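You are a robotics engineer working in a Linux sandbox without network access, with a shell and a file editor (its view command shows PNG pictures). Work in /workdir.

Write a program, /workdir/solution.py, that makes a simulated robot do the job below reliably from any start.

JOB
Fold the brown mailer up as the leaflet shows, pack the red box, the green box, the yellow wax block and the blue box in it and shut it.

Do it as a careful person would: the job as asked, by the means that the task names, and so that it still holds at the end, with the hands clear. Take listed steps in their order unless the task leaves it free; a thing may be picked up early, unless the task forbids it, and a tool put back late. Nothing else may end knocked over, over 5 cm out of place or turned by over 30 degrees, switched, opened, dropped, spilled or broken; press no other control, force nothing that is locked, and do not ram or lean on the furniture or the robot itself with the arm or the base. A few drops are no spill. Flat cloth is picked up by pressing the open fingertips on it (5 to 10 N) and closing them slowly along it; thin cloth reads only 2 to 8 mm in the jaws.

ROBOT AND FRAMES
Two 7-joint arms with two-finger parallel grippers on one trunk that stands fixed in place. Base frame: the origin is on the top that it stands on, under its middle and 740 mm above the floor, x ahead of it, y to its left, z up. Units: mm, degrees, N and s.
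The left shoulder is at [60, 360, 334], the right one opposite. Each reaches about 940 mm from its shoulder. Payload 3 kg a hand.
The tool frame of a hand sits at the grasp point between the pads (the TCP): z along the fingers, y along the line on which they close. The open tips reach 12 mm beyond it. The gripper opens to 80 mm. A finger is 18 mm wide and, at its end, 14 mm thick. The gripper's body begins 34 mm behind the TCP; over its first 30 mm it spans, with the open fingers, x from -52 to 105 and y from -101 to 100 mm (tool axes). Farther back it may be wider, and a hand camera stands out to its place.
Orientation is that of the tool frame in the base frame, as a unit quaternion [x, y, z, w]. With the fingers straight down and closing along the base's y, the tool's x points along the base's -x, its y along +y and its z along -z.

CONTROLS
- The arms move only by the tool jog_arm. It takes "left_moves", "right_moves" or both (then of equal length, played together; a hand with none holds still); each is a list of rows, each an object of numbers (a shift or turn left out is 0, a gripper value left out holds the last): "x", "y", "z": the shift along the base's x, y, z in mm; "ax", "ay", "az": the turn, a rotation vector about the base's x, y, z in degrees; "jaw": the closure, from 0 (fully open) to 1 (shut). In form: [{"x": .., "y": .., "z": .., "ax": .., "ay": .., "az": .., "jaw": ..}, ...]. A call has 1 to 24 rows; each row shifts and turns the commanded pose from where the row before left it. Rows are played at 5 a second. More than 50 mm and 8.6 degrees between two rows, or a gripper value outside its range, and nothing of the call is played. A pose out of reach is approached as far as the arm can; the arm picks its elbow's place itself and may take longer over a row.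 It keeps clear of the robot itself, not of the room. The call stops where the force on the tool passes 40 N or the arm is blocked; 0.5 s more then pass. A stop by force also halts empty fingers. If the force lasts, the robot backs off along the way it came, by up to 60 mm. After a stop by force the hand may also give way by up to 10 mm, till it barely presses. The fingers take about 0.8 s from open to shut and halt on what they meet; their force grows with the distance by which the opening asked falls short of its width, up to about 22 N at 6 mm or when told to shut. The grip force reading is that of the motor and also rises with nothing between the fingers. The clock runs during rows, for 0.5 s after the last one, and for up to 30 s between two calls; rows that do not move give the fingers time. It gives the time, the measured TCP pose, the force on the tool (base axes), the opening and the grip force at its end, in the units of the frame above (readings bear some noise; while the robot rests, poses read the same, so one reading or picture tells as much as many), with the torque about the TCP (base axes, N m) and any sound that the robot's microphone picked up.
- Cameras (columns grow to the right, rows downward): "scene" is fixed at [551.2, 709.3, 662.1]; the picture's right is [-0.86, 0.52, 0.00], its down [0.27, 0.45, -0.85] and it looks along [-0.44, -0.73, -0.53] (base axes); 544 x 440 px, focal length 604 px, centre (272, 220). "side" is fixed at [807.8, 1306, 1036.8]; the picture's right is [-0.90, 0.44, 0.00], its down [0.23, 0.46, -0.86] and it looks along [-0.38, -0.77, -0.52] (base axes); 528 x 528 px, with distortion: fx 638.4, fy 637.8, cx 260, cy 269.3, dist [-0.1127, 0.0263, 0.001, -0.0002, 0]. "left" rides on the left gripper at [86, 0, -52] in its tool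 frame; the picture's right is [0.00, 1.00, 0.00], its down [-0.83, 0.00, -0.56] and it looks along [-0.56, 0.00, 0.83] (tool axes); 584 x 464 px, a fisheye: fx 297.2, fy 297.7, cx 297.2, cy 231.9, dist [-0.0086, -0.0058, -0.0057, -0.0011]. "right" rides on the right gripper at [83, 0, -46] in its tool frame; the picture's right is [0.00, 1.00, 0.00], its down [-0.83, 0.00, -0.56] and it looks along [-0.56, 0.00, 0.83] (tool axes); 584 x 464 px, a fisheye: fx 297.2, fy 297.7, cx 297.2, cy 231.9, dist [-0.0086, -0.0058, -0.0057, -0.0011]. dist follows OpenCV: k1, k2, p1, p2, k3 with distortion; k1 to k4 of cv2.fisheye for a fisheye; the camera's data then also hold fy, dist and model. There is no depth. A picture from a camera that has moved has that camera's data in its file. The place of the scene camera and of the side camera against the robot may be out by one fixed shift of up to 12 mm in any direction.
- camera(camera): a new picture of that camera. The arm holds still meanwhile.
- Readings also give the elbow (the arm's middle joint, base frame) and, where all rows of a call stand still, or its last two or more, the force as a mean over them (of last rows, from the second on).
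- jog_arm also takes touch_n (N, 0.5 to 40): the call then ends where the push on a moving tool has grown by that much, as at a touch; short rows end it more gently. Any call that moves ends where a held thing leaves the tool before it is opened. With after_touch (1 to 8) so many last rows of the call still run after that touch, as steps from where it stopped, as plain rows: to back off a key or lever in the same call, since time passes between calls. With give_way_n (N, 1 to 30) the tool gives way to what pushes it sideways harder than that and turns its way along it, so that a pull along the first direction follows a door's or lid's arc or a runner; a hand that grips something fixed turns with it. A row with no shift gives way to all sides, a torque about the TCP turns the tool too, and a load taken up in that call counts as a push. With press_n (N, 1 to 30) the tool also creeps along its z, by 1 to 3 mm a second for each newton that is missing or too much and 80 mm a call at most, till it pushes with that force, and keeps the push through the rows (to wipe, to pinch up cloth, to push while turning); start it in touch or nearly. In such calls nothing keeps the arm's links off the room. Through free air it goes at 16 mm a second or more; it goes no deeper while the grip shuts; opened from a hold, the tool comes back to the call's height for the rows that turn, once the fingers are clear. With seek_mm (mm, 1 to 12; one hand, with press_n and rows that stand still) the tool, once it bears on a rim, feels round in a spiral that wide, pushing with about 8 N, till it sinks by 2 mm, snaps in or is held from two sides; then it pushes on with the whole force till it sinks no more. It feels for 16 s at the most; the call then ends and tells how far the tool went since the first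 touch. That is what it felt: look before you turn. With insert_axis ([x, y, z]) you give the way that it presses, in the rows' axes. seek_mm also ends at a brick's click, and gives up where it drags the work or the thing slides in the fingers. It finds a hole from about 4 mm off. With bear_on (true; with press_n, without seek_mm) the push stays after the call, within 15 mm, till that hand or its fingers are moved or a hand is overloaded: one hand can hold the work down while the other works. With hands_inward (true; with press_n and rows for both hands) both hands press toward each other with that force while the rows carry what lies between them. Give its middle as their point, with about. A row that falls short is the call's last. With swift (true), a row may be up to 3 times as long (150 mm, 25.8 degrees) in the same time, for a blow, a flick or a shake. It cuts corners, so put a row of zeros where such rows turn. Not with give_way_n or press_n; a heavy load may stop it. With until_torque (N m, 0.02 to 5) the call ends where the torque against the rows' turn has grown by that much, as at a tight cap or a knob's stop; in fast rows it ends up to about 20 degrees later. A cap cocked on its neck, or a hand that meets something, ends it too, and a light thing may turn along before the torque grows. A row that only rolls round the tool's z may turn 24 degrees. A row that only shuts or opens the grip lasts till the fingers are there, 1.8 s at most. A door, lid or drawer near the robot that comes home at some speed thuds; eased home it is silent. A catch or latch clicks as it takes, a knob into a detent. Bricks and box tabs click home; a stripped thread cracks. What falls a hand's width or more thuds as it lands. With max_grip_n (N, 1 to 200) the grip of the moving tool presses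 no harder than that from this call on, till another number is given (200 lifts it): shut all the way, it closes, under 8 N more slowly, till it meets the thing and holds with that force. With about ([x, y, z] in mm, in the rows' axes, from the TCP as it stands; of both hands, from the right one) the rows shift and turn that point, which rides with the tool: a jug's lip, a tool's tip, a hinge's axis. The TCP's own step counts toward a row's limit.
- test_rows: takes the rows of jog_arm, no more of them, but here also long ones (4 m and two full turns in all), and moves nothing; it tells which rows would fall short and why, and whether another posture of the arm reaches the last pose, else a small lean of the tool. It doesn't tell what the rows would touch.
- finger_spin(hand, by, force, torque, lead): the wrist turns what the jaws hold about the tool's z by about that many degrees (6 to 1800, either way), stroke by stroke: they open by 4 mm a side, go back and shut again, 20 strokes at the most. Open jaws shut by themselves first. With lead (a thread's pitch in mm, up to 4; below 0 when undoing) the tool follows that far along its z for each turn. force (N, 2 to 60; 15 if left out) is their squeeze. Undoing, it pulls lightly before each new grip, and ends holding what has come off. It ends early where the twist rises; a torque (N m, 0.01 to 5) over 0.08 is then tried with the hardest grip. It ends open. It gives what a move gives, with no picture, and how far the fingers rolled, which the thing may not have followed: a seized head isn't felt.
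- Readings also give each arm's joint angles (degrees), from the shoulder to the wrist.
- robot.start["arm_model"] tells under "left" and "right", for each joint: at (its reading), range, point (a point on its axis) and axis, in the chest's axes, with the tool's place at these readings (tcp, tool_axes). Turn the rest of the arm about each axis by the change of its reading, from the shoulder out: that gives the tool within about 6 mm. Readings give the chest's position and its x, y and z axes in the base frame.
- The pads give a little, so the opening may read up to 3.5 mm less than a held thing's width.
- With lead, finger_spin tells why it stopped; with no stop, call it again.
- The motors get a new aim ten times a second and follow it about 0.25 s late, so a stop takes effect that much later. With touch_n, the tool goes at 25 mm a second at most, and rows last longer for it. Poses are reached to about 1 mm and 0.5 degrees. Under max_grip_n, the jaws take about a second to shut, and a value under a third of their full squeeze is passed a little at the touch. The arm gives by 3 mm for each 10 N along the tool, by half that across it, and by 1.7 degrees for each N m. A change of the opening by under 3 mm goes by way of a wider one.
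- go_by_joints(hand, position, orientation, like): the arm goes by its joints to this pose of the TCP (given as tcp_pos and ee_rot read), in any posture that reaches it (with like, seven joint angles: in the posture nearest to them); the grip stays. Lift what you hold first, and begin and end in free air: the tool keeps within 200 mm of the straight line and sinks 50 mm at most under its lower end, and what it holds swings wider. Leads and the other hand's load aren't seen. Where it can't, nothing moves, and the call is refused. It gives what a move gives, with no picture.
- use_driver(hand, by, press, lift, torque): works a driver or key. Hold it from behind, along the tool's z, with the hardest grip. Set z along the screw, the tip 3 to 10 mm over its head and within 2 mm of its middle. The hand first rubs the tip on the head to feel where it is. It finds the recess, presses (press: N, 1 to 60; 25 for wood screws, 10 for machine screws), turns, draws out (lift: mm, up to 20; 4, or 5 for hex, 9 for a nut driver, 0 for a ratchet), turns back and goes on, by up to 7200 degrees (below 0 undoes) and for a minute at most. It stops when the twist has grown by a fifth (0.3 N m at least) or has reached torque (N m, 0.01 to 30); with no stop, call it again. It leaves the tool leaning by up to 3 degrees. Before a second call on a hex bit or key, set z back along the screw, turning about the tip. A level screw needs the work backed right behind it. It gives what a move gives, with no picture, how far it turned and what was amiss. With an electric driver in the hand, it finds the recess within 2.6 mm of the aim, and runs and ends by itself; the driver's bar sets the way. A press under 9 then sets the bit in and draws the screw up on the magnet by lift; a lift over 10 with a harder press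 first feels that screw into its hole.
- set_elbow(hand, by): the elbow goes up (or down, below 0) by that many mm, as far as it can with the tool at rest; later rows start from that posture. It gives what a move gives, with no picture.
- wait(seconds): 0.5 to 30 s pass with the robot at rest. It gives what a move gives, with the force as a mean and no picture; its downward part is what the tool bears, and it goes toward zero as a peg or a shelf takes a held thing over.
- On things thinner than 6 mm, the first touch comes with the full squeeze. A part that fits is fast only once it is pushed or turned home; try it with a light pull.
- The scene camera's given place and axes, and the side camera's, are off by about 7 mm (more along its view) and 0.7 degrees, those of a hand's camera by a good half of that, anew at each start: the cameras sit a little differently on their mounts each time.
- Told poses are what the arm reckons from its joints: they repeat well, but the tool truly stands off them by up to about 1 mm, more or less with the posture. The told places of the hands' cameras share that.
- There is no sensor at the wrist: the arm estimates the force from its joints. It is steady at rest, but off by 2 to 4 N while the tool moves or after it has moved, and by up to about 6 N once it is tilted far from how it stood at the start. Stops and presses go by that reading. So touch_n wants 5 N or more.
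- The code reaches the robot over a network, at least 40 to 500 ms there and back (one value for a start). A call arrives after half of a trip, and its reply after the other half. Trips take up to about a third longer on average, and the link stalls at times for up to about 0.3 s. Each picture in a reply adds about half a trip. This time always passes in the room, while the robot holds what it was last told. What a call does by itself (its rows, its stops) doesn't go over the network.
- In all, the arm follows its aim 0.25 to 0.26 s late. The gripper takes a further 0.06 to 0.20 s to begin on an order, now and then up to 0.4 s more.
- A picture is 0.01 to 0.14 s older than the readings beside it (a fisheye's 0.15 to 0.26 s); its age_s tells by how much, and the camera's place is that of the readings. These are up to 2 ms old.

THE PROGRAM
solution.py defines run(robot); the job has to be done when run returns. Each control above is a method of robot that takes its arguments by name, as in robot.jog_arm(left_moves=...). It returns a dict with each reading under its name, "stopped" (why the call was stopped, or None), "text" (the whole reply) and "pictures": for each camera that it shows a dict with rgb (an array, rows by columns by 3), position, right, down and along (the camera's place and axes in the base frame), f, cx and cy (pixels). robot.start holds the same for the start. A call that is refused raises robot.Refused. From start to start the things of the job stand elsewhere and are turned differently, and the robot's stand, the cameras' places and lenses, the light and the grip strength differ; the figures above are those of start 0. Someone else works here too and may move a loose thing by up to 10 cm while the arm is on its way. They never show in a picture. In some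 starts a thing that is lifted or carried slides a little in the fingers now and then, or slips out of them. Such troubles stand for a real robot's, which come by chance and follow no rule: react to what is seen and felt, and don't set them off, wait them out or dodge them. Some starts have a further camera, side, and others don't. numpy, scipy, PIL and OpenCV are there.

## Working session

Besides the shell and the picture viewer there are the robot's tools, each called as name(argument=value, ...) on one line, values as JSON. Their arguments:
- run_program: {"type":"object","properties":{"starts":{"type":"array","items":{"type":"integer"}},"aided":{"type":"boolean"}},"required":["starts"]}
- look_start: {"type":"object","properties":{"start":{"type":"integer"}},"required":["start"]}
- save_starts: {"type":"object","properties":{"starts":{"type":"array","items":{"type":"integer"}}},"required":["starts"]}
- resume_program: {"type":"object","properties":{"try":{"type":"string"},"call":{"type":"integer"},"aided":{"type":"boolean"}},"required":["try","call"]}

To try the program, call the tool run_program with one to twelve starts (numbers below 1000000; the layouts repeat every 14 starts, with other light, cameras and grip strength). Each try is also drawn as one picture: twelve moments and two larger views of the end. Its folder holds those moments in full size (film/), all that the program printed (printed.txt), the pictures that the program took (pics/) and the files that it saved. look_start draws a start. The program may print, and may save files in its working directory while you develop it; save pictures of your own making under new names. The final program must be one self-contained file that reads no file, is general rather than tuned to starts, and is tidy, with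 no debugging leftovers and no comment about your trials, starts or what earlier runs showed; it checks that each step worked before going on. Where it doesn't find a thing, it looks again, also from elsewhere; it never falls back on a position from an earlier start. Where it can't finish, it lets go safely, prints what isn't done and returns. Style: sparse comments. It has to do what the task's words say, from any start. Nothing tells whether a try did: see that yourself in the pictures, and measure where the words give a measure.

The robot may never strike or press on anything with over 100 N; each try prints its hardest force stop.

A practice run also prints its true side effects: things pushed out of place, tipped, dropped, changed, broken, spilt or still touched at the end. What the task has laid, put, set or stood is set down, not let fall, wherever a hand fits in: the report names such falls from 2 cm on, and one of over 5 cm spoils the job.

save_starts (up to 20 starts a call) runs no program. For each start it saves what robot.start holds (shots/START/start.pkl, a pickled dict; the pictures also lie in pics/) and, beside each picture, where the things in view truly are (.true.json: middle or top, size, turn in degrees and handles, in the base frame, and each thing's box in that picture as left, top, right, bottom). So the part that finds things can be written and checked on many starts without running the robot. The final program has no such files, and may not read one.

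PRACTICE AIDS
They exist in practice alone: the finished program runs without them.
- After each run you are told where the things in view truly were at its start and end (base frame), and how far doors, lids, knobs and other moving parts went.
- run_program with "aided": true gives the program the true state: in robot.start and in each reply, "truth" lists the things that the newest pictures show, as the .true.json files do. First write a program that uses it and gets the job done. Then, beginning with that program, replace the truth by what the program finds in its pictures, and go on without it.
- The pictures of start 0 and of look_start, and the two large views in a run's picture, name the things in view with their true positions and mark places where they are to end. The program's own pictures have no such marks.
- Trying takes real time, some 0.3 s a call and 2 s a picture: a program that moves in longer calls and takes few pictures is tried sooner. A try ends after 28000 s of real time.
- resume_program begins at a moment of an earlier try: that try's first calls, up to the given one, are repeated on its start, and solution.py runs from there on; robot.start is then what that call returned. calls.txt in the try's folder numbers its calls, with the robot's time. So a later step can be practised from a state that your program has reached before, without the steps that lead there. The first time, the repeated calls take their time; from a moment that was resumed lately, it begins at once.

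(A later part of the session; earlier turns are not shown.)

```bash
cd /workdir; cat core.py model.py
```

```text
import cv2
import numpy as np
from scipy.optimize import least_squares
from scipy.spatial import cKDTree
from scipy.spatial.transform import Rotation as Rot

# Everything is reckoned in a frame in which the mailer lies on the -y side: the
# arm on that side is NEAR, the other one FAR. The arms are mirror images.
NEAR, FAR = 0, 1
FLIP = np.array([1.0, -1.0, 1.0])
UP = np.array([0.0, 0.0, 1.0])
TIP = 12.0


class Failed(Exception):
    pass


def vec(*a):
    return np.array(a, float)


def unit(a):
    return a / (np.linalg.norm(a, axis=-1, keepdims=True) + 1e-12)


def sin(a):
    return np.sin(np.radians(a))


def cos(a):
    return np.cos(np.radians(a))


def wrap(a, period=360.0):
    return (a + period / 2) % period - period / 2


def turn(axis, angle):
    i, j = [(1, 2), (2, 0), (0, 1)][axis]
    R = np.zeros(np.shape(angle) + (3, 3))
    R[..., axis, axis] = 1
    R[..., i, i] = R[..., j, j] = cos(angle)
    R[..., j, i] = sin(angle)
    R[..., i, j] = -R[..., j, i]
    return R


def hand(heading, lean=0.0, toward=0.0):
    """Fingers down, camera toward `heading`, wrist leaning toward `toward`."""
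    tilt = turn(2, toward) @ turn(1, lean) @ turn(2, -toward)
    return tilt @ turn(2, heading) @ np.diag([1.0, -1.0, -1.0])


def rotvec(R):
    return Rot.from_matrix(R).as_rotvec(degrees=True)


def mirrored(p, R):
    return p * FLIP, R * np.outer(FLIP, FLIP)


def blend(start, goal, f):
    (p, R, g), (p1, R1, g1) = start, goal
    return p + f * (p1 - p), Rot.from_rotvec(f * rotvec(R1 @ R.T), degrees=True).as_matrix() @ R, g + f * (g1 - g)


def between(start, path, step, angle):
    """Cuts a path of (position, rotation, opening) into short steps."""
    out = []
    for goal in path:
        (p, R, g), (p1, R1, g1) = start, goal
        n = max(1, int(np.ceil(max(np.linalg.norm(p1 - p) / step, np.linalg.norm(rotvec(R1 @ R.T)) / angle,
                                   abs(g1 - g) / 20) - 1e-6)))
        out += [blend(start, goal, (k + 1) / n) for k in range(n)]
        start = goal
    return out


# ---------------------------------------------------------------- arm model

SHOULDER = vec(60, -360, 334)
OFFSETS = np.array([[0, 0, 0], [0, 0, 0], [0, 0, 316], [82.5, 0, 0], [-82.5, 0, 384], [0, 0, 0],
                    [-88, 0, 207]])
LOW = vec(-164, -99, -164, 6, -164, -33, -209)
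HIGH = vec(164, 99, 164, 174, 164, 179, 119)
CAPSULES = [
    (0, (0, 0, -200), (0, 0, -100), 72), (0, (0, -75, 0), (0, 75, 0), 64),
    (0, (0, 0, -130), (0, -70, 0), 60), (1, (0, 70, 0), (0, 0, 130), 57),
    (1, (0, 0, 130), (0, 0, 230), 57), (2, (0, 0, -80), (82, 55, 0), 55),
    (3, (0, -60, 0), (0, 60, 0), 52), (3, (0, -55, 0), (-82, 0, 80), 55),
    (3, (-82, 0, 80), (-82, 0, 170), 57), (4, (0, 30, -200), (0, 85, -120), 35),
    (4, (0, 85, -120), (0, 85, -20), 35), (4, (0, 0, 0), (0, 80, 0), 50),
    (5, (0, 0, 0), (-88, 0, 0), 47), (5, (-88, 0, -40), (-88, 0, 60), 46),
    (6, (0, 0, -132), (0, -85, -132), 24), (6, (0, -80, -56), (0, 80, -56), 23),
    (6, (0, -72, -76), (0, 72, -76), 29), (6, (-34, 0, -60), (-34, 0, -74), 22),
    (6, (30, 0, -92), (80, 0, -70), 8), (6, (90, 0, -58), (90, 0, -58), 20)]
TRUNK = [((0, 0, 0), (0, 0, 45), 52), ((-85, 0, 110), (36, 0, 110), 32),
         ((0, 0, 110), (-160, 0, 1020), 19), ((-150, 0, 1050), (-150, 0, 1050), 90)]
TRUNK += [((60, y, z), (60, y, z), 102) for y in (-360, 360) for z in (20, 70, 110)]


class Bench:
    """What bounds the work: the middle and facing of the leaflet's foot, and the edge of the goods' board."""
    leaflet, board, edge = (900.0, 0.0, 0.0), (70.0, 0.0), 310.0

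    @classmethod
    def room(cls, c):
        x, y, z = np.moveaxis(c, -1, 0)
        depth, along, _ = np.moveaxis((c - vec(*cls.leaflet[:2], 0)) @ turn(2, cls.leaflet[2]), -1, 0)
        leaflet = np.maximum.reduce([0.58 * z - 0.81 * depth, np.abs(along) - 215, z - 270])
        beside = np.maximum(cls.board[0] + cls.board[1] * x - y, x - 320)
        goods = np.minimum(np.maximum(beside, z - 12), np.maximum(beside + 20, z - 32))
        return np.minimum.reduce([np.where(z > 5, leaflet, 99), goods, 0.58 * z + 0.81 * (x + 230), max(690, cls.leaflet[0] + 240) - x,
                                  800 - np.abs(y), np.maximum(700 - z, 330 - np.abs(x - 100))])


def beads(a, b, r):
    n = int(np.ceil(np.linalg.norm(np.subtract(b, a)) / (0.8 * r))) + 1
    return [(*c, r) for c in np.linspace(a, b, n)]


BALLS = np.array([(link, *b) for link, *c in CAPSULES for b in beads(*c)])
BALL_LINK, BALL_R = BALLS[:, 0].astype(int), BALLS[:, 4]
TRUNK_BALLS = np.array([b for c in TRUNK for b in beads(*c)])


def links(q):
    """Origins and axes of the near arm's links; the last is the tool frame."""
    p, R = SHOULDER + np.zeros((len(q), 3)), np.eye(3)
    ps, Rs = [], []
    for i in range(7):
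        p = p + R @ OFFSETS[i]
        R = R @ turn(1 if i % 2 else 2, q[:, i])
        ps.append(p)
        Rs.append(R)
    return np.stack(ps, 1), np.stack(Rs, 1)


def tool_pose(arm, q):
    ps, Rs = links(q[None])
    return mirrored(ps[0, 6], Rs[0, 6]) if arm == FAR else (ps[0, 6], Rs[0, 6])


def solve(arm, p, R, q, rounds):
    """Least-motion inverse kinematics from each of the postures q."""
    if arm == FAR:
        p, R = mirrored(p, R)
    for k in range(rounds + 1):
        ps, Rs = links(q)
        e = np.c_[(p - ps[:, 6]) / 300, np.radians(rotvec(R @ Rs[:, 6].transpose(0, 2, 1)))]
        done = np.abs(e).max(1) < 1e-3
        if k == rounds or done.all():
            return q, done
        axes = np.stack([Rs[:, i, :, 1 if i % 2 else 2] for i in range(7)], 1)
        Jt = np.concatenate([np.cross(axes, ps[:, 6:] - ps) / 300, axes], 2)
        gram = Jt.transpose(0, 2, 1) @ Jt + 1e-3 * np.eye(6)
        dq = np.degrees(Jt @ np.linalg.solve(gram, e[..., None]))[..., 0]
        q = np.clip(q + dq / np.maximum(1, np.abs(dq).max(1, keepdims=True) / 25), LOW, HIGH)


def body(arm, q, gap):
    """Balls that cover the arm, the four on the fingers last."""
    ps, Rs = links(q)
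    fingers = [(0, s * (gap / 2 + y), z) for s in (-1, 1) for y, z in ((6, 2), (15, -22))]
    link = np.r_[BALL_LINK, [6] * 4]
    c = ps[:, link] + (Rs[:, link] @ np.r_[BALLS[:, 1:4], fingers][..., None])[..., 0]
    return c * FLIP if arm == FAR else c, np.r_[BALL_R, [11] * 4], link


def gap_between(c, r, c2, r2):
    d2 = (c ** 2).sum(-1)[..., None] + (c2 ** 2).sum(-1)[..., None, :] - 2 * c @ np.swapaxes(c2, -1, -2)
    return (np.sqrt(np.maximum(d2, 0)) - r[:, None] - r2).min((-1, -2))


def clearance(arm, q, gap, others=None, things=None):
    """Least distance from the robot, the bounds of the work space and the things."""
    c, r, link = body(arm, q, gap)
    outer, inner = link >= 5, link <= 1
    d = np.minimum(gap_between(c[:, link >= 2], r[link >= 2], TRUNK_BALLS[:, :3], TRUNK_BALLS[:, 3]),
                   gap_between(c[:, link >= 4], r[link >= 4], c[:, inner], r[inner]))
    if others is not None:
        d = np.minimum(d, gap_between(c, r + 8 * (link < 6), *others))
    z = c[..., 2]
    d = np.minimum(d, (Bench.room(c) - r).min(1) + 5)
    d = np.minimum(d, (z - r)[:, (link >= 2) & (link < 6)].min(1) - 30)
    if things is not None:
        near = things.query(c[:, link >= 3], distance_upper_bound=120)[0] - r[link >= 3]
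        d = np.minimum.reduce([d, near.min(1), (z - r)[:, outer].min(1) - 25])
    return d


def swivel(q):
    """How far the elbow is swung out of the upright plane."""
    return np.degrees(np.arcsin(np.abs(links(q)[1][:, 3, 2, 1])))


def postures(arm, path, others=None, things=None, hint=None):
    """Ways for the arm to follow the path, the best first: (room, joint angles)."""
    x, y, _ = path[0][0] * (FLIP if arm == FAR else 1) - SHOULDER
    seeds = vec(*[(np.degrees(np.arctan2(y, x)) - swing, 15 + abs(swing) / 4, swing, 135, twist, 40, roll)
                  for swing in (-75, -50, -25, 0, 25, 50, 75) for twist in (-50, 0, 50)
                  for roll in (-150, -45, 60)])
    q, ok = solve(arm, *path[0][:2], seeds, 25)
    q = q[ok & (np.abs(q[:, 2]) < 65) & (swivel(q) < 45) & (links(q)[0][:, 3, 2] > 480)]
    q = q[np.sort(np.unique(np.round(q / 12), axis=0, return_index=True)[1])]
    room, trail = np.full(len(q), 30.0), q[:, None]
    for p, R, g in path[:1] + between(path[0], path[1:], 40, 15):
        if len(q):
            q1, ok = solve(arm, p, R, q, 6)
            ok &= np.abs(q1 - q).max(1) < 40
            slack = (np.minimum(q1 - LOW, HIGH - q1) * vec(2, 2, 2, 6, 2, 2, 2)).min(1)
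            room = np.minimum.reduce([room, slack, clearance(arm, q1, g, others)])
            if things is not None:
                c, r, link = body(arm, q1, g)
                upper = (link >= 3) & (link <= 5)
                near = things.query(c[:, upper], distance_upper_bound=100)[0] - r[upper]
                room = np.minimum(room, near.min(1))
            q, room, trail = q1[ok], room[ok], np.concatenate([trail, q1[:, None]], 1)[ok]
    if not len(q):
        return []
    merit = room - 0.15 * (swivel(trail[:, 0]) + swivel(q)) - 0.01 * np.abs(np.diff(trail, axis=1)).sum((1, 2))
    if hint is not None:
        merit -= 0.02 * np.abs(trail[:, 0] - hint).max(1)
    return [(room[i], trail[i]) for i in np.argsort(-merit)]


def route(arm, q0, q1, gap, others, things, margin=24):
    """Postures that lead from q0 to q1 on straight lines in joint space."""
    ends = clearance(arm, np.array([q0, q1]), gap, others, things)

    def free(a, b):
        q = np.linspace(a, b, int(np.abs(b - a).max() / 2.5) + 2)
        need = np.minimum(margin, np.minimum(ends[0] - 3 + 0.6 * np.abs(q - q0).max(1),
                                             ends[1] - 3 + 0.6 * np.abs(q - q1).max(1)))
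        p = links(q)[0][:, 6]
        if (np.linalg.norm(p - np.linspace(p[0], p[-1], len(p)), axis=1).max() > 170
                or p[:, 2].min() < min(p[0, 2], p[-1, 2]) - 40):
            return False
        return all((clearance(arm, q[k::4], gap, others, things) >= need[k::4]).all()
                   for k in range(min(4, len(q))))

    if free(q0, q1):
        return [q1]
    rng = np.random.default_rng(1)
    trees = [[q0]], [[q1]]
    for k in range(500):
        via = q0 + rng.uniform(-0.1, 1.1) * (q1 - q0) + rng.normal(0, rng.uniform(5, 20 + k / 6), 7)
        via = np.clip(via - vec(0, 8, 0, 8, 0, 0, 0), LOW + 6, HIGH - 6)
        if (abs(via[1]) > 50 or swivel(via[None])[0] > 35
                or clearance(arm, via[None], gap, others, things)[0] < 28):
            continue
        joined = []
        for tree in trees:
            nearest = min(tree, key=lambda way: np.abs(way[-1] - via).max())
            for way in tree[:1] + [nearest] * (len(nearest) > 1):
                if free(way[-1], via):
                    tree.append(way + [via])
                    joined.append(way)
                    break
        if len(joined) == 2:
            return joined[0][1:] + [via] + joined[1][::-1]
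    return route(arm, q0, q1, gap, others, things, margin / 2) if margin > 6 else None


# ---------------------------------------------------------------- the robot

class Arms:
    def __init__(self, robot, mirror):
        self.robot, self.reading = robot, robot.start
        self.names = ("left", "right") if mirror else ("right", "left")
        self.flip = FLIP if mirror else np.ones(3)
        self.aim = [(*self.pose(a), self.gap(a)) for a in (NEAR, FAR)]
        self.things, self.pressing, self.heard = None, {}, ""

    def read(self, arm, what):
        return np.array(self.reading[f"{self.names[arm]}_{what}"], float)

    def convert(self, p, R):
        return p * self.flip, R * np.outer(self.flip, self.flip)

    def pose(self, arm):
        return self.convert(self.read(arm, "tcp_pos"), Rot.from_quat(self.read(arm, "ee_rot")).as_matrix())

    def joints(self, arm):
        return self.read(arm, "joint angles")

    def gap(self, arm):
        return float(self.read(arm, "finger_gap"))

    def force(self, arm):
        return self.read(arm, "ft_force") * self.flip

    def balls(self, arm):
        c, r, _ = body(arm, self.joints(arm)[None], self.gap(arm))
        return c[0], r

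    def halted(self):
        self.aim = [(*self.pose(arm), self.aim[arm][2]) for arm in (NEAR, FAR)]

    def wait(self, seconds):
        self.reading = self.robot.wait(seconds=seconds)

    def rows(self, arm, steps):
        rows = []
        for p, R, g in steps:
            shift, swing = self.convert(p - self.aim[arm][0], R @ self.aim[arm][1].T)
            values = [*shift, *rotvec(swing), np.clip(1 - g / 80, 0, 1)]
            rows.append(dict(zip(("x", "y", "z", "ax", "ay", "az", "jaw"), map(float, values))))
            self.aim[arm] = p, R, g
        return rows

    def jog(self, steps, **options):
        moves = {self.names[arm] + "_moves": self.rows(arm, steps[arm]) for arm in steps}
        self.reading = self.robot.jog_arm(**moves, **options)
        self.heard += self.reading["text"]
        why = self.reading["stopped"]
        if why:
            self.halted()
        elif "out of reach" in self.reading["text"]:
            for arm in steps:
                if np.linalg.norm(self.pose(arm)[0] - self.aim[arm][0]) > 25:
                    why = "fell short"
                self.aim[arm] = (*self.pose(arm), self.aim[arm][2])
        return why

    def together(self, paths, speed=40.0, spin=30.0):
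        """Both hands follow their paths, point by point in step."""
        steps, last = [], list(self.aim)
        for goals in zip(*paths):
            n = max(len(between(a, [b], speed / 5, spin / 5)) for a, b in zip(last, goals))
            steps += [[blend(a, b, (k + 1) / n) for a, b in zip(last, goals)] for k in range(n)]
            last = goals
        for k in range(0, len(steps), 24):
            why = self.jog(dict(enumerate(zip(*steps[k:k + 24]))))
            if why:
                raise Failed(f"the arms {why}")

    def move(self, arm, path, speed=100.0, spin=40.0, jolts=0, **options):
        """Follows the path in straight lines, going on after so many jolts; False if a touch ended it."""
        while path:
            path = between(self.aim[arm], path, speed / 5, spin / 5)
            why = self.jog({arm: path[:24]}, **options)
            if not why:
                path = path[24:]
                continue
            if "as was asked" in why:
                return False
            if not ("force" in why or "left the tool" in why) or jolts == 0:
                raise Failed(f"the {self.names[arm]} arm {why}")
            if 1 - arm in self.pressing:
                self.press(1 - arm, self.pressing[1 - arm])
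            jolts -= 1
            path = path[np.argmin([np.linalg.norm(p - self.aim[arm][0]) for p, _, _ in path[:24]]):]
        return True

    def press(self, arm, force):
        for _ in range(3):
            why = self.jog({arm: [self.aim[arm]] * 7}, press_n=force, bear_on=True, insert_axis=[0, 0, -1])
            self.aim[arm] = (*self.pose(arm), self.aim[arm][2])
            if not why:
                self.pressing[arm] = force
                return
        raise Failed(f"the {self.names[arm]} arm {why}")

    def shift(self, arm, by, gap=None, **options):
        p, R, g = self.aim[arm]
        return self.move(arm, [(p + by, R, g if gap is None else gap)], **options)

    def swing(self, arm, q):
        """Goes to the posture by the joints; a last stretch that they refuse is jogged."""
        line = np.linspace(self.joints(arm), q, 17)
        poses = [(*tool_pose(arm, via), self.aim[arm][2]) for via in line]
        for k in (16, 14, 12, 8, 0):
            position, axes = self.convert(*poses[k][:2])
            try:
                self.reading = self.robot.go_by_joints(
                    hand=self.names[arm], position=position.tolist(),
                    orientation=Rot.from_matrix(axes).as_quat().tolist(), like=line[k].tolist())
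            except self.robot.Refused:
                continue
            self.aim[arm] = poses[k]
            if self.reading["stopped"]:
                self.halted()
                raise Failed(f"the {self.names[arm]} arm {self.reading['stopped']}")
            break
        self.move(arm, poses[k + 1:], speed=200)

    def go(self, arm, q):
        way = route(arm, self.joints(arm), q, self.gap(arm), self.balls(1 - arm), self.things)
        for via in way or []:
            self.swing(arm, via)
        return way is not None

    def approach(self, arm, *paths, carrying=False):
        """Brings the hand to the start of the first path that leaves the arm room, and returns it."""
        options = []
        for path in paths:
            ways = postures(arm, path, self.balls(1 - arm), None if carrying else self.things, self.joints(arm))
            options += [(room - 3 * rank, trail[0], path) for rank, (room, trail) in enumerate(ways[:3]) if room > 0]
            if ways and ways[0][0] > 15:
                break
        for _, q, path in sorted(options, key=lambda option: -option[0])[:4]:
            if self.go(arm, q):
                if abs(self.aim[arm][2] - path[0][2]) > 1:
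                    self.move(arm, path[:1])
                return path
        raise Failed(f"the {self.names[arm]} arm finds no free way")

    def picture(self, camera):
        name = camera if isinstance(camera, str) else self.names[camera]
        return self.framed(self.robot.camera(camera=name)["pictures"][name])

    def framed(self, picture):
        return {**picture, **{k: np.array(picture[k]) * self.flip for k in ("position", "right", "down", "along")}}
from core import *


# ---------------------------------------------------------------- the mailer

# The blank in its own frame: u across, v toward the lid, z up; sides are +1 and -1.
# Each panel has its parent, a point on its crease, the way it points and its outline.
CARD = 3.0
HALF_U, HALF_V = 102.5, 63.5
GOODS = {"red box": (105, 36, 20), "green box": (66, 34, 20), "yellow wax block": (60, 35, 18), "blue box": (52, 30, 18)}
BOARD = (300, 150, 12)
FEET = np.array([b for c in TRUNK[:3] for b in beads(*c)]
                + [(60, -360, z, r) for z, r in ((10, 95), (50, 90), (90, 80), (130, 72), (170, 70), (230, 75))])


def symmetric(half):
    return half + [(-u, v) for u, v in half[::-1]]


PANELS = {
    "floor": (None, (0, 0), (0, 1), symmetric([(102.5, -63.5), (102.5, 63.5)])),
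    "front": ("floor", (0, -63.5), (0, -1), symmetric([(99.5, -126), (99.5, -63.5)])),
    "back": ("floor", (0, 63.5), (0, 1), symmetric([(99.5, 63.5), (99.5, 126.5)])),
    "lid": ("back", (0, 126.5), (0, 1), symmetric([(92, 126.5), (92, 250)])),
    "tuck": ("lid", (0, 250), (0, 1), symmetric([(87, 250), (87, 287), (81, 301), (67, 307)]))}
for s in (1, -1):
    for name, parent, u0, outline in [
            ("front ear", "front", 99.5, [(99.5, -124), (134, -122), (159.5, -109), (159.5, -67), (99.5, -67)]),
            ("back ear", "back", 99.5, [(99.5, 67), (159.5, 67), (159.5, 109), (134, 122), (99.5, 124)]),
            ("outer", "floor", 102.5, [(102.5, -64.5), (166, -64.5), (166, 64.5), (102.5, 64.5)]),
            ("rim", ("outer", s), 166, [(166, -61), (173, -61), (173, 61), (166, 61)]),
            ("inner", ("rim", s), 173, [(173, -61), (234.5, -58), (234.5, 58), (173, 61)]),
            ("wing", "lid", 92, [(92, 128), (104, 131), (118, 139), (129, 152), (140, 172), (146, 190),
                                 (146, 224), (92, 242)])]:
        PANELS[name, s] = (parent, (s * u0, 0), (s, 0), [(s * u, v) for u, v in outline[::s]])


class Mailer:
    def __init__(self, x, y, yaw, angles=()):
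        self.place = vec(x, y, yaw)
        self.angles = {**dict.fromkeys(PANELS, 0.0), **dict(angles)}

    def at(self, *p):
        return vec(*self.place[:2], 0) + turn(2, self.place[2]) @ vec(*p)

    def local(self, p):
        return (p - vec(*self.place[:2], 0)) @ turn(2, self.place[2])

    def path(self, path):
        return [(self.at(*p), turn(2, self.place[2]) @ R, g) for p, R, g in path]

    def frames(self):
        """For each panel, the turn and shift that take the flat blank's points to it."""
        out = {None: (turn(2, self.place[2]), vec(*self.place[:2], CARD / 2))}
        for name, (parent, crease, (du, dv), _) in PANELS.items():
            R, t = out[parent]
            fold = turn(0, dv * self.angles[name]) if dv else turn(1, -du * self.angles[name])
            c = vec(*crease, 0)
            out[name] = R @ fold, t + R @ (c - fold @ c)
        return out

    def point(self, panel, u, v):
        R, t = self.frames()[panel]
        return t + R @ vec(u, v, 0)

    def cloud(self, names=PANELS):
        frames = self.frames()
        return np.concatenate([GRIDS[n] @ frames[n][0].T + frames[n][1] for n in names])

    def put(self, place, **angles):
        return Mailer(*place, {**self.angles, **angles})

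    def room(self):
        """How far the card is from what it may not touch; flat card slides under the robot's feet."""
        points = self.cloud()
        standing = points[points[:, 2] > 6]
        room = min(Bench.room(points).min(), Bench.edge - 25 - points[:, 0].mean())
        if len(standing):
            room = min(room, gap_between(standing, np.full(len(standing), 5), FEET[:, :3], FEET[:, 3]))
        return room

    def way(self, goal):
        """Places that lead to the goal, each shifted to where the card has room."""
        steps = int(max(abs(goal[2] - self.place[2]) / 15, np.linalg.norm(goal[:2] - self.place[:2]) / 50)) + 1
        shifts = [vec(x, y, 0) for x in range(-75, 76, 15) for y in range(-45, 46, 15)]
        places, last = [], np.zeros(3)
        for place in np.linspace(self.place, goal, steps + 1)[1:-1]:
            last = max(shifts, key=lambda shift: min(20, self.put(place + shift).room())
                       - 0.05 * np.linalg.norm(shift) - 0.05 * np.linalg.norm(shift - last))
            places.append(place + last)
        return places + [vec(*goal)]


def grid(outline, step=8.0):
    ring = np.array(outline, np.float32)
    us, vs = (np.linspace(a, b, int((b - a) / step) + 2) for a, b in zip(ring.min(0), ring.max(0)))
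    return np.array([(u, v, 0) for u in us for v in vs
                     if cv2.pointPolygonTest(ring, (float(u), float(v)), True) > -1])


GRIDS = {name: grid(panel[3]) for name, panel in PANELS.items()}
```

```bash
cd /workdir; cat job.py
```

```text
from sight import *


# ---------------------------------------------------------------- strokes

def lowest(R, gap):
    """How far the fingertips reach below the TCP."""
    return -R[2, 2] * TIP + abs(R[2, 0]) * 9 + abs(R[2, 1]) * (gap / 2 + 8)


def heading(a):
    return vec(cos(a), sin(a), 0)


def raised(pose, by):
    return pose[0] + by * UP, pose[1], pose[2]


def moved(path, by):
    return [(p + by, R, g) for p, R, g in path]


def resting(u, v, z, R, gap):
    return vec(u, v, z + lowest(R, gap)), R, gap


def sided(path, side):
    """A path on the +u side, mirrored for the other one."""
    m = vec(side, 1, 1)
    return [(p * m, R * np.outer(m, vec(1, side, 1)), g) for p, R, g in path]


def flap_path(crease, out, length, table, gap):
    """Carries a flap on the fingers' flank; rows are angle, lean, overlap and squeeze."""
    o, path = heading(out), []

    def ray(a):
        return cos(a) * o + sin(a) * UP

    for angle, lean, overlap, squeeze in table:
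        edge = crease + (length - squeeze) * ray(angle) + CARD / 2 * ray(angle - 90)
        corner = edge - overlap * ray(max(angle, 90 - lean))
        path.append((corner + TIP * ray(90 - lean) + 9 * ray(-lean), hand(out + 180, lean, out), gap))
    return path


def poke(u, angle, radius, lean):
    """The fingertips behind the back wall and lid."""
    R = hand(-90, lean, 90)
    return vec(u, HALF_V + radius * cos(angle), radius * sin(angle)) - R @ vec(9, 0, TIP), R, 40


def ear_path(end, side, wall):
    """The inner finger sweeps an ear round; rows are angle, radius, height, two leans and opening."""
    e, path = (1 if end == "back" else -1), []
    for angle, radius, height, lean, forward, gap in EAR_BACK if end == "back" else EAR_FRONT:
        H, n = turn(0, forward) @ hand(-90, lean, 0), heading(-e * (angle + 90))
        tip = vec(99.5, e * HALF_V, height) + radius * heading(-e * angle)
        tip -= n * (CARD / 2 + 9 * abs(n @ H[:, 0]) + 6 * abs(n @ H[:, 1]))
        tip[1] += e * 42 * cos(wall) / sin(wall) * np.interp(angle, (0, 50), (1, 0))
        path.append((tip - (6 + gap / 2) * H[:, 1] - TIP * H[:, 2], H, gap))
    lead = [vec(22, -25, 45), vec(22, 0, 0)] if end == "back" else [vec(0, 0, 50)]
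    return sided([moved(path, by)[0] for by in lead] + path, side)


def side_lift(side):
    path = flap_path(vec(side * HALF_U, -34, 9), 90 - 90 * side, 134, SIDE_LIFT, 0)
    return [(p, R @ turn(2, 180), g) for p, R, g in path]


def roll_path(side, table):
    """The inner finger rolls the side flap over; rows are its three bends, where it bears, leans and opening."""
    path = []
    for outer, rim, inner, reach, lean, forward, gap in table:
        R, t = Mailer(0, 0, 0, {("outer", 1): outer, ("rim", 1): rim, ("inner", 1): inner}).frames()["inner", 1]
        H, bend = turn(0, forward) @ hand(-90, lean, 0), outer + rim + inner + lean
        if bend < 90:
            corner = t + R @ vec(234.5, 0, -CARD / 2) + (61.5 - reach) * H[:, 2]
        else:
            corner = t + R @ vec(173 + reach, 0, -CARD / 2)
        path.append((corner - (13 * (bend < 180) + gap / 2) * H[:, 1] - TIP * H[:, 2], H, gap))
    return sided(path, side)


def hook_path(box, camera, lean):
    """One finger draws the lid forward by its wing till the back wall stands upright."""
    H, path, now = hand(camera, lean, -90), [], box.angles["back"]
    for back, behind, above in ((now, 22, 70), (now, 22, 0), (80, 0, 0), (UPRIGHT, 0, 0)):
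        edge = box.put((0, 0, 0), back=back, lid=box.angles["lid"] + 2).point(("wing", 1), 126, 231)
        path.append((edge + vec(9, behind + 3, above) - H @ vec(0, -40 * cos(camera), TIP - 24), H, 80))
    return path


def lid_frame(box, slope):
    """The lid's hinge and axes (across, out of its back, along it) when it points `slope` degrees up from the back."""
    back = box.angles["back"]
    return vec(0, HALF_V + 63 * cos(back), CARD / 2 + 63 * sin(back)), turn(0, slope - 90)


def tuck_point(box, slope, bend, along, out=0.0):
    hinge, L = lid_frame(box, slope)
    return hinge + L @ (123.5 * UP + turn(0, bend) @ vec(0, out, along))


def tuck_twist(box, camera):
    """Pinches the tuck flap and starts its crease."""
    slope, bend = box.angles["back"] + box.angles["lid"], box.angles["tuck"]
    return [(tuck_point(box, slope + more, b, along), turn(0, slope + more + b - 90) @ hand(camera), gap)
            for more, b, along, gap in ((0, bend, 100, 60), (0, bend, 44, 60), (0, bend, 44, 0), (0, bend, 44, 0),
                                        (2, 28, 44, 0), (4, 55, 44, 0), (2, 28, 44, 0), (2, 28, 44, 60),
                                        (2, 28, 95, 60))]


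def tuck_push(box, camera):
    """The underside of the hand pushes the tuck flap's edge toward the lid's hinge."""
    slope, bend, path = box.angles["back"] + box.angles["lid"], box.angles["tuck"], []
    for b, above in [(bend, 30), (bend, 4)] + [(b, 0) for b in np.linspace(bend, TUCKED, 6)[1:]]:
        H = hand(camera, max(slope + 0.3 * b - 93, slope + b - 176), -90)
        path.append((tuck_point(box, slope, b, 57, CARD / 2) + above * UP - H @ vec(0, -58 * cos(camera), -PALM), H, 0))
    return path


def wing_path(box, side):
    """Twists a wing in, goes on pushing it with the rear finger and carries the lid down by it."""
    start, path = box.angles["back"] + box.angles["lid"], []
    for bend, twist, gap, level, down in WING:
        hinge, L = lid_frame(box, start + down * (WINGS_IN - start))
        H = turn(0, level * -22 + (1 - level) * (start - 90)) @ hand(-twist, 25 - 3 * level, -twist)
        corner = hinge + L @ (vec(92, 0, 86) + 33 * heading(-bend) + CARD / 2 * heading(90 - bend) * (gap > 0))
        path.append((corner - 5 * (down > 0) * UP - H @ vec(-9, -gap / 2, TIP), H, gap))
    p, H, _ = path[0]
    return sided([(p - 60 * H[:, 2], H, 50), (p, H, 50)] + path, side)


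def closing_path(box, camera):
    """One finger on the lid and one on the tuck flap lead that down behind the front wall."""
    now = box.angles["back"] + box.angles["lid"], box.angles["tuck"]
    path = []
    for slope, bend in [*np.linspace(now, (140, 70), 3), (147, 104), (155, 106), (163, 104), (168, 0), (176, 0)]:
        hinge, L = lid_frame(box, slope)
        rear = hinge + L @ vec(0, CARD / 2, 70)
        span = rear - tuck_point(box, slope, bend, 30, CARD / 2) if bend else vec(0, 80, 0)
        H = turn(0, np.degrees(np.arctan2(span[2], span[1]))) @ hand(camera)
        path.append((rear - span / 2 - TIP * H[:, 2], H, np.linalg.norm(span)))
    return moved(path[:1], -60 * path[0][1][:, 2]) + path


def wall_grip(u):
    return vec(u, -HALF_V - 3.4, 50), turn(0, 90 - HELD) @ hand(0 if u > 0 else 180, u / 8, 0), 0


UPRIGHT, HELD, TUCKED, WINGS_IN, PALM = 89, 86, 106, 149, 33
WING = [(0, 0, 0, 0, 0), (0, 0, 0, 0, 0), (20, 20, 0, 0, 0), (40, 40, 0, 0, 0), (60, 60, 0, 0, 0), (66, 50, 15, 0.2, 0),
        (78, 28, 35, 0.6, 0), (98, 0, 45, 1, 0)] + [(98, 0, 45, 1, f) for f in (0.01, 0.2, 0.4, 0.6, 0.8, 1)]
SLOTS = {"red box": (-43, -43), "green box": (-1, -27), "yellow wax block": (14, 10), "blue box": (47, 47)}
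FRONT_LIFT = [(0, 0, -0.7, 0), (0, 0, 0.6, 6), (10, 0, 0, 7), (20, 0, 0, 7.5), (30, 0, 0, 7.5), (40, 0, 0, 7),
              (50, 0, 0, 6.5)]
FRONT_PUSH = [(12, 25, 4, -12), (12, 25, 4, 4), (28, 28, 10, 6), (45, 28, 14, 5), (60, 26, 14, 4), (75, 24, 13, 2),
              (90, 24, 11, 0), (105, 27, 10, 0), (120, 30, 9, 0), (135, 30, 9, 0), (149, 30, 9, 0)]
LID_LIFT = [(0, 0, -0.7, 0), (0, 0, 0.6, 5), (4, 0, 0, 5.5), (10, 0, 0, 6), (20, 0, 0, 6), (30, 4, 0, 6),
            (40, 9, 0, 7), (50, 14, 0, 8)]
SIDE_LIFT = [(2, 0, 8, 0), (2, 0, 8, 5), (7, 0, 8, 5)] + [(a, a / 10, 8, 5) for a in range(14, 99, 12)]
LID_PUSH = [(3.8, 265, 45), (4.2, 218, 45), (15, 214, 48), (30, 212, 50), (45, 212, 50), (60, 212, 52), (75, 213, 56),
            (90, 213, 60), (102, 213, 64)]
BACK_PUSH = [(90, 212, 64), (78, 212, 64), (73, 139, 64), (65, 91, 64), (57, 62, 63), (57, 55, 62), (75, 55, 60),
             (95, 55, 60), (115, 55, 60), (135.5, 55, 60)]
LID_LEAVE = [(91, 62, 60), (78, 122, 64), (72, 215, 64), (66, 285, 50)]
EAR_FRONT = [(a, 43, 30, 0, 0, 60) for a in (-20, 10, 40, 70, 95, 120, 140)]
EAR_BACK = [(-14, 54, 20, 20, 18, 0), (0, 49, 20, 20, 18, 0), (25, 48, 20, 18, 10, 0), (50, 48, 24, 15, 2, 0),
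            (75, 46, 32, 10, 0, 10), (100, 45, 34, 8, 0, 30), (125, 43, 35, 8, 0, 50), (150, 42, 35, 8, 4, 60)]
ROLL_UP = [(28, 5, 1, 56, 0, 8, 48), (44, 6, 2, 48, 0, 8, 48), (58, 14, 8, 48, 0, 8, 48), (76, 18, 10, 45, 0, 8, 48), (90, 26, 10, 44, 0, 10, 48),
           (90, 42, 14, 44, 0, 12, 48)]
ROLL_IN = [(90, 60, 14, 44, 0, 12, 48), (90, 76, 13, 44, 0, 12, 46), (90, 88, 22, 34, 0, 12, 46), (90, 94, 32, 34, 0, 12, 42),
           (90, 97, 48, 37, -6, 12, 34), (90, 97, 62, 39, -12, 12, 30)]
SPOTS = {1: (285, -175, 100), -1: (270, -90, 118)}


class Job:
    def __init__(self, arms):
        self.arms, self.box, self.grip = arms, None, {}

    def approach(self, arm, *paths):
        """Brings the hand to the start of one of the paths, which are given in the mailer's frame."""
        self.arms.things = cKDTree(self.box.cloud())
        return self.arms.approach(arm, *map(self.box.path, paths))

    def reach(self, arm, path, height=90, slow=4):
        path = self.approach(arm, [raised(path[0], height)] + path)[1:]
        self.arms.move(arm, [raised(path[0], slow + 6), raised(path[0], slow)], speed=150)
        self.arms.move(arm, path[:1], speed=7, jolts=2)
        return path

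    def hold(self, arm, u, v, R, gap, force=14):
        self.reach(arm, [resting(u, v, CARD - 1.5, R, gap)], slow=5)
        self.arms.press(arm, force)

    def let_go(self, arm, by=120):
        self.arms.move(arm, [raised(self.arms.aim[arm], by)], speed=150)
        if self.arms.pressing.pop(arm, None):
            self.arms.aim[arm] = (*self.arms.pose(arm), self.arms.aim[arm][2])

    def release(self, arm, by=70):
        self.arms.move(arm, [(*self.arms.aim[arm][:2], 60)] * 2)
        self.grip.pop(arm, None)
        self.let_go(arm, by)

    def park(self, arm):
        self.arms.things = cKDTree(self.box.cloud())
        self.arms.approach(arm, [(vec(360, 580 if arm == FAR else -580, 300), hand(180), 80)])

    def crease(self, arm, path, out, seconds=2, flat=True):
        """Feels for the bench and a flap's edge, lifts the flap by that edge and lets it spring back."""
        o = turn(2, self.box.place[2]) @ heading(out)
        path = self.reach(arm, moved(path[:1], 8 * heading(out) + 3 * UP) + path, 57, 2)[1:]
        if flat:
            self.arms.shift(arm, -10 * UP, speed=7, jolts=2, touch_n=6)
            path = moved(path, UP * (self.arms.pose(arm)[0][2] + 0.9 - path[0][0][2]))
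        if self.arms.move(arm, moved(path[:1], 8 * o) + moved(path[:1], -8 * o), speed=7, jolts=2, touch_n=5):
            raise Failed("an edge of the mailer wasn't felt")
        path = moved(path, o * ((self.arms.pose(arm)[0] - path[0][0]) @ o))
        self.show(arm,'edge')
        self.arms.move(arm, [raised(path[0], -1.3), path[1]], speed=8, jolts=2)
        self.arms.move(arm, path[2:], speed=20, jolts=3)
        self.arms.wait(seconds)
        self.look("lifted");self.show(arm)
        self.arms.move(arm, moved(path[-1:], 8 * o + 12 * UP) + moved(path[-1:], 40 * o + 15 * UP))
        self.look("rest")

    def drag(self, x, y, near=10.0):
        """Slides the mailer over the bench under the fingertips, which slip as they go."""
        for _ in range(8):
            shift = vec(x, y, 0) - self.box.at(0, 0, 0)
            if np.linalg.norm(shift) < near:
                return
            shift = unit(shift) * min(130, np.linalg.norm(shift) * 1.35)
            ahead, strokes = -np.sign(sin(self.box.place[2])), []
            if self.box.angles["back"] > 15:
                spots = [(u, 40, hand(-90, 10, 90)) for u in (0, -12, -24)]
            else:
                spots = [(0, 115 if ahead > 0 else v, hand(a - self.box.place[2], 10, 40 - self.box.place[2]))
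                         for v in (0, -35) for a in (40, 220)]
            for u, v, R in spots:
                p, R, g = self.box.path([resting(u, v, CARD - 2.5, R, 80)])[0]
                strokes.append([(p + 100 * UP, R, g), (p, R, g), (p + shift, R, g), (p + shift + 100 * UP, R, g)])
            self.arms.things = cKDTree(self.box.cloud())
            path = self.arms.approach(FAR, *strokes)
            self.arms.move(FAR, [raised(path[1], 12), raised(path[1], 6)], speed=200)
            self.arms.move(FAR, path[1:2], speed=7, jolts=2)
            self.arms.move(FAR, path[2:3], speed=16, jolts=8)
            self.arms.move(FAR, path[3:], speed=200)
            self.look()
        raise Failed("the mailer doesn't slide into place")

    def steer(self, arm, goal, grips):
        """Pinches the front wall, which sets it upright, and slides the mailer to the goal."""
        places = self.box.put(self.box.place, front=HELD).way(goal)
        if arm not in self.grip:
            ways = []
            for p, R, _ in grips:
                edge = self.box.local(self.box.point("front", p[0], -112))
                ways.append(self.box.path([(edge + 60 * UP, R, 50), (edge, R, 50), (p, R, 0)])
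                            + [Mailer(*place).path([(p, R, 0)])[0] for place in places])
            self.arms.things = cKDTree(self.box.cloud())
            way = self.arms.approach(arm, *ways, carrying=True)
            self.arms.move(arm, way[1:3] + way[2:3])
            if self.arms.gap(arm) < 0.5:
                raise Failed("the mailer wasn't gripped")
            self.grip[arm] = grips[[w is way for w in ways].index(True)]
        self.arms.move(arm, [Mailer(*place).path([self.grip[arm]])[0] for place in places], speed=70, spin=35, jolts=2)
        self.box = self.box.put(goal, front=HELD)
        self.look("steered")

    def station(self, side, paths, prop=None):
        """A place for the mailer at which one arm can follow the paths on that side while the other holds it."""
        worker = FAR if side > 0 else NEAR

        def room(box, enough):
            least, things = box.room() + 6, cKDTree(box.cloud())
            if prop is not None:
                least = min(least, Bench.edge + 8 - box.at(side * HALF_U, 0, 0)[0])
            for holding in [[raised(wall_grip(-70 * side), 70), wall_grip(-70 * side)]] + ([prop] if prop else []):
                ways = postures(1 - worker, box.path(holding), None, things) if least > enough else []
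                if not ways:
                    return -99
                least, (c, r, _) = min(least, ways[0][0]), body(1 - worker, ways[0][1][-1:], 3)
                for path in paths:
                    ways = postures(worker, box.path(path), (c[0], r), things) if least > enough else []
                    least = min(least, ways[0][0] if ways else -99)
            return least

        places = [vec(*SPOTS[side]) + (x, y, a) for x in range(-45, 46, 15) for y in range(-45, 76, 15)
                  for a in range(-30, 31, 6)]
        places.sort(key=lambda place: np.linalg.norm((place - SPOTS[side]) * (1, 1, 2.5)))
        best = -20, None
        for rank, place in enumerate([self.box.place] + places):
            best = max(best, (room(self.box.put(place, front=HELD), best[0]), place), key=lambda option: option[0])
            if best[0] > 14 - rank / 40:
                break
        print('station', side, best, rank)
        if best[0] <= 0:
            raise Failed("there is no room to work on the mailer's side")
        return best[1]

    def present(self, side, paths, prop=None):
        """Has one arm hold the mailer where the other can work on that side; returns the working arm."""
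        worker, goal = FAR if side > 0 else NEAR, self.station(side, paths, prop)
        if worker in self.grip:
            self.stand_by(1 - worker)
            self.steer(worker, goal, [])
            self.release(worker, 100)
            self.look("released")
        if 1 - worker not in self.grip or np.abs(goal - self.box.place).max() > 1:
            self.stand_by(worker)
            self.steer(1 - worker, goal, [wall_grip(-70 * side)])
        return worker

    def stand_by(self, arm):
        self.arms.things = cKDTree(self.box.cloud())
        self.arms.approach(arm, [(vec(370, 300 if arm == FAR else -480, 270), hand(0), 60)])

    def back_wall(self):
        self.hold(FAR, -15, -40, hand(-90, 12, -90), 80, 18)
        self.crease(NEAR, flap_path(vec(-25, HALF_V, CARD / 2), 90, 243.5, LID_LIFT, 40), 90)
        path = self.box.path([poke(-25, *row) for row in LID_PUSH])
        self.arms.move(NEAR, [raised(path[0], 60), path[0]])
        self.arms.move(NEAR, path[1:], speed=70, jolts=3)
        self.arms.wait(5)
        self.look("up")
        self.arms.move(NEAR, self.box.path([poke(-25, *row) for row in BACK_PUSH]), speed=45, jolts=3)
        self.arms.wait(15)
        self.look("bent");self.show(NEAR);self.show(FAR)
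        self.arms.move(NEAR, self.box.path([poke(-25, *row) for row in LID_LEAVE]))
        self.let_go(FAR)
        self.look("rest", back=70, lid=-12)
        self.park(NEAR)

    def front_wall(self):
        self.hold(FAR, 80, 10, hand(-90, 12, 90), 80, 20)
        crease = vec(0, -HALF_V, CARD / 2)
        self.crease(NEAR, flap_path(crease, -90, 62.5, FRONT_LIFT, 70), -90)
        path = self.box.path(flap_path(crease - vec(56, 0, 0), -90, 62.5, FRONT_PUSH, 70))
        self.arms.move(NEAR, [raised(path[0], 15)])
        self.arms.move(NEAR, path, speed=35, jolts=3)
        self.arms.wait(15)
        self.look("bent");self.show(NEAR);self.show(FAR)
        self.arms.move(NEAR, path[-2:4:-1], speed=80)
        self.let_go(NEAR)
        self.let_go(FAR)
        self.look("rest", front=87)

    def ears(self, side):
        paths = {end: ear_path(end, side, wall) for end, wall in (("front", HELD), ("back", self.box.angles["back"]))}
        arm = self.present(side, paths.values())
        for end, path in paths.items():
            path = self.approach(arm, path)
            self.arms.move(arm, path, speed=60, jolts=2)
            self.arms.wait(5)
            self.look("bent");self.show(arm)
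            self.arms.move(arm, [path[-2], path[-3], path[-4], raised(path[-4], 70)], speed=100)
            self.look("rest", {(end + " ear", side): 84})

    def side_up(self, side):
        path = side_lift(side)
        lead = moved(path[:1], vec(10 * side, 0, 60)) + moved(path[:1], vec(10 * side, 0, 0))
        arm = self.present(side, [lead + path])
        heel = vec(-side * (HALF_U if self.box.angles["outer", -side] > 10 else 236), 0, 0)
        (p, R, g), tilt = self.grip[1 - arm], turn(1, -side * np.degrees(12 / (236 + abs(heel[0]))))
        level = self.arms.aim[1 - arm]
        self.arms.move(1 - arm, self.box.path([(heel + tilt @ (p - heel), tilt @ R, g)]))
        self.crease(arm, path, 90 - 90 * side, 6, flat=False)
        self.arms.move(1 - arm, [level], speed=15)
        self.look(None, {("outer", side): 50, ("rim", side): 8})

    def first_roll(self):
        up, down = roll_path(-1, ROLL_UP), roll_path(-1, ROLL_IN)
        self.present(-1, [[raised(up[0], 55)] + up + down], hook_path(self.box, 0, 15))
        self.roll_up(NEAR, -1)
        self.release(FAR, 110)
        self.look("free")
        self.arms.move(FAR, self.approach(FAR, hook_path(self.box, 0, 15)), speed=60)
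        self.look("prop", back=86)
        self.roll_in(NEAR, -1)
        self.arms.shift(FAR, self.box.at(0, 20, 0) - self.box.at(0, 0, 0))
        self.let_go(FAR, 70)

    def second_roll(self):
        self.stand_by(FAR)
        backstops = [[(vec(u, -10, z), hand(180, lean, -90), 60) for u, z in ((-125, 100), (-125, 45), (-115, 45))]
                     for lean in (10, 18)]
        self.arms.move(NEAR, self.approach(NEAR, *backstops))
        self.roll_up(FAR, 1)
        self.arms.shift(NEAR, self.box.at(-15, 0, 0) - self.box.at(0, 0, 0))
        self.roll_in(FAR, 1)
        self.let_go(NEAR)

    def roll_up(self, arm, side):
        up, down = roll_path(side, ROLL_UP), roll_path(side, ROLL_IN)
        path = self.approach(arm, [raised(up[0], 55)] + up + down)
        self.arms.move(arm, path[1:len(up) + 1], speed=50, jolts=2)
        self.look("up", {("outer", side): 90, ("rim", side): 45, ("inner", side): 12});self.show(arm)

    def roll_in(self, arm, side):
        self.arms.move(arm, self.box.path(roll_path(side, ROLL_IN)), speed=25, jolts=1)
        self.look("in");self.show(arm)
        self.arms.heard = ""
        self.arms.shift(arm, 0 * UP, 0)
        for lean in (1, -16, 1, -20, 1, -20):
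            R = self.box.path(sided([(UP, turn(0, 12) @ hand(-90, lean, 0), 0)], side))[0][1]
            self.arms.move(arm, [(self.arms.aim[arm][0], R, 0)], spin=12)
            self.look("rock");self.show(arm)
            if "click" in self.arms.heard:
                break
        self.release(arm)
        self.look("released", {("outer", side): 90, ("rim", side): 90, ("inner", side): 90})

    def turn_round(self):
        self.stand_by(NEAR)
        grips = [(vec(0, -HALF_V - 3.4, 46), hand(a, 90 - HELD, -90), 0) for a in (0, 180)]
        self.steer(FAR, vec(235, -42, 280), [(p + vec(u, 0, 0), R, g) for p, R, g in grips for u in (-25,)])
        self.release(FAR)
        self.arms.approach(FAR, [(vec(70, 735, 190), hand(270), 80)])

    def pack(self, name):
        (length, width, height), (first, last) = GOODS[name], SLOTS[name]
        top, yaw = self.find(name)
        self.arms.things = cKDTree(self.box.cloud())
        picks = [[(top + z * UP, hand(yaw + a), width + 18) for z in (90, 24)] for a in (180, 0)]
        path = self.arms.approach(NEAR, *picks)
        self.arms.move(NEAR, [raised(path[1], -23)], speed=120)
        self.arms.shift(NEAR, 0 * UP, 0, max_grip_n=15)
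        self.arms.shift(NEAR, 90 * UP)
        self.show(NEAR, name)
        path = self.approach(NEAR, [(vec(first, 3, z), hand(-90), 0) for z in (105, 42)])
        self.arms.move(NEAR, path, speed=70)
        self.arms.shift(NEAR, -14 * UP, speed=7, jolts=1, touch_n=6)
        self.show(NEAR, name);self.arms.picture(NEAR)
        self.arms.shift(NEAR, 2 * UP)
        self.arms.shift(NEAR, self.box.at(last, 0, 0) - self.box.at(first, 0, 0), speed=25)
        self.arms.shift(NEAR, 0 * UP, width + 5, max_grip_n=200)
        self.arms.shift(NEAR, 80 * UP)
        self.look(name)

    def bend_tuck(self):
        path = self.approach(NEAR, *(tuck_twist(self.box, camera) for camera in (0, 180)))
        self.arms.move(NEAR, path[1:6], speed=60, spin=25)
        self.arms.wait(3)
        self.look("twisted");self.show(NEAR)
        self.arms.move(NEAR, path[6:], speed=80)
        self.look("rest", tuck=27)
        path = self.approach(NEAR, *(tuck_push(self.box, camera) for camera in (0, 180)))
        self.arms.move(NEAR, path[1:], speed=30, jolts=1)
        self.arms.wait(6)
        self.look("pushed");self.show(NEAR)
        self.arms.move(NEAR, path[-2:0:-1], speed=60)
        self.look("rest", tuck=60)

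    def wings_in(self):
        paths = [self.approach(arm, wing_path(self.box, side)) for arm, side in ((NEAR, 1), (FAR, -1))]
        for a, b in ((1, 4), (4, 7), (7, 10), (10, 13), (13, 14), (14, 16)):
            self.arms.together([path[a:b] for path in paths])
            self.look(f"wings {b}");self.show(NEAR);self.show(FAR)
        self.arms.wait(10)
        self.arms.together([moved(path[-1:], 25 * path[-1][1][:, 0] + 20 * UP) + moved(path[-1:], 25 * path[-1][1][:, 0] + vec(40, 0, 110))
                            for path in paths], speed=100)
        self.look("rest", {("wing", 1): 90, ("wing", -1): 90}, lid=60)

    def shut(self):
        self.stand_by(FAR)
        path = self.approach(NEAR, *(closing_path(self.box, camera) for camera in (180, 0)))
        was = self.box.at(0, 0, 0)
        for k in range(1, len(path)):
            self.arms.move(NEAR, moved(path[k:k + 1], self.box.at(0, 0, 0) - was), speed=30, jolts=2)
            self.look(f"tuck {k}");self.show(NEAR);self.arms.picture(NEAR)
        self.arms.shift(NEAR, -14 * UP, speed=6, jolts=1, touch_n=15)
        self.arms.wait(10)
        self.look("pressed");self.show(NEAR)
        self.let_go(NEAR)
        self.stand_by(NEAR)
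        self.look("shut", lid=90, tuck=88)
        self.arms.wait(20)
        self.look("shut", lid=90, tuck=88)
```

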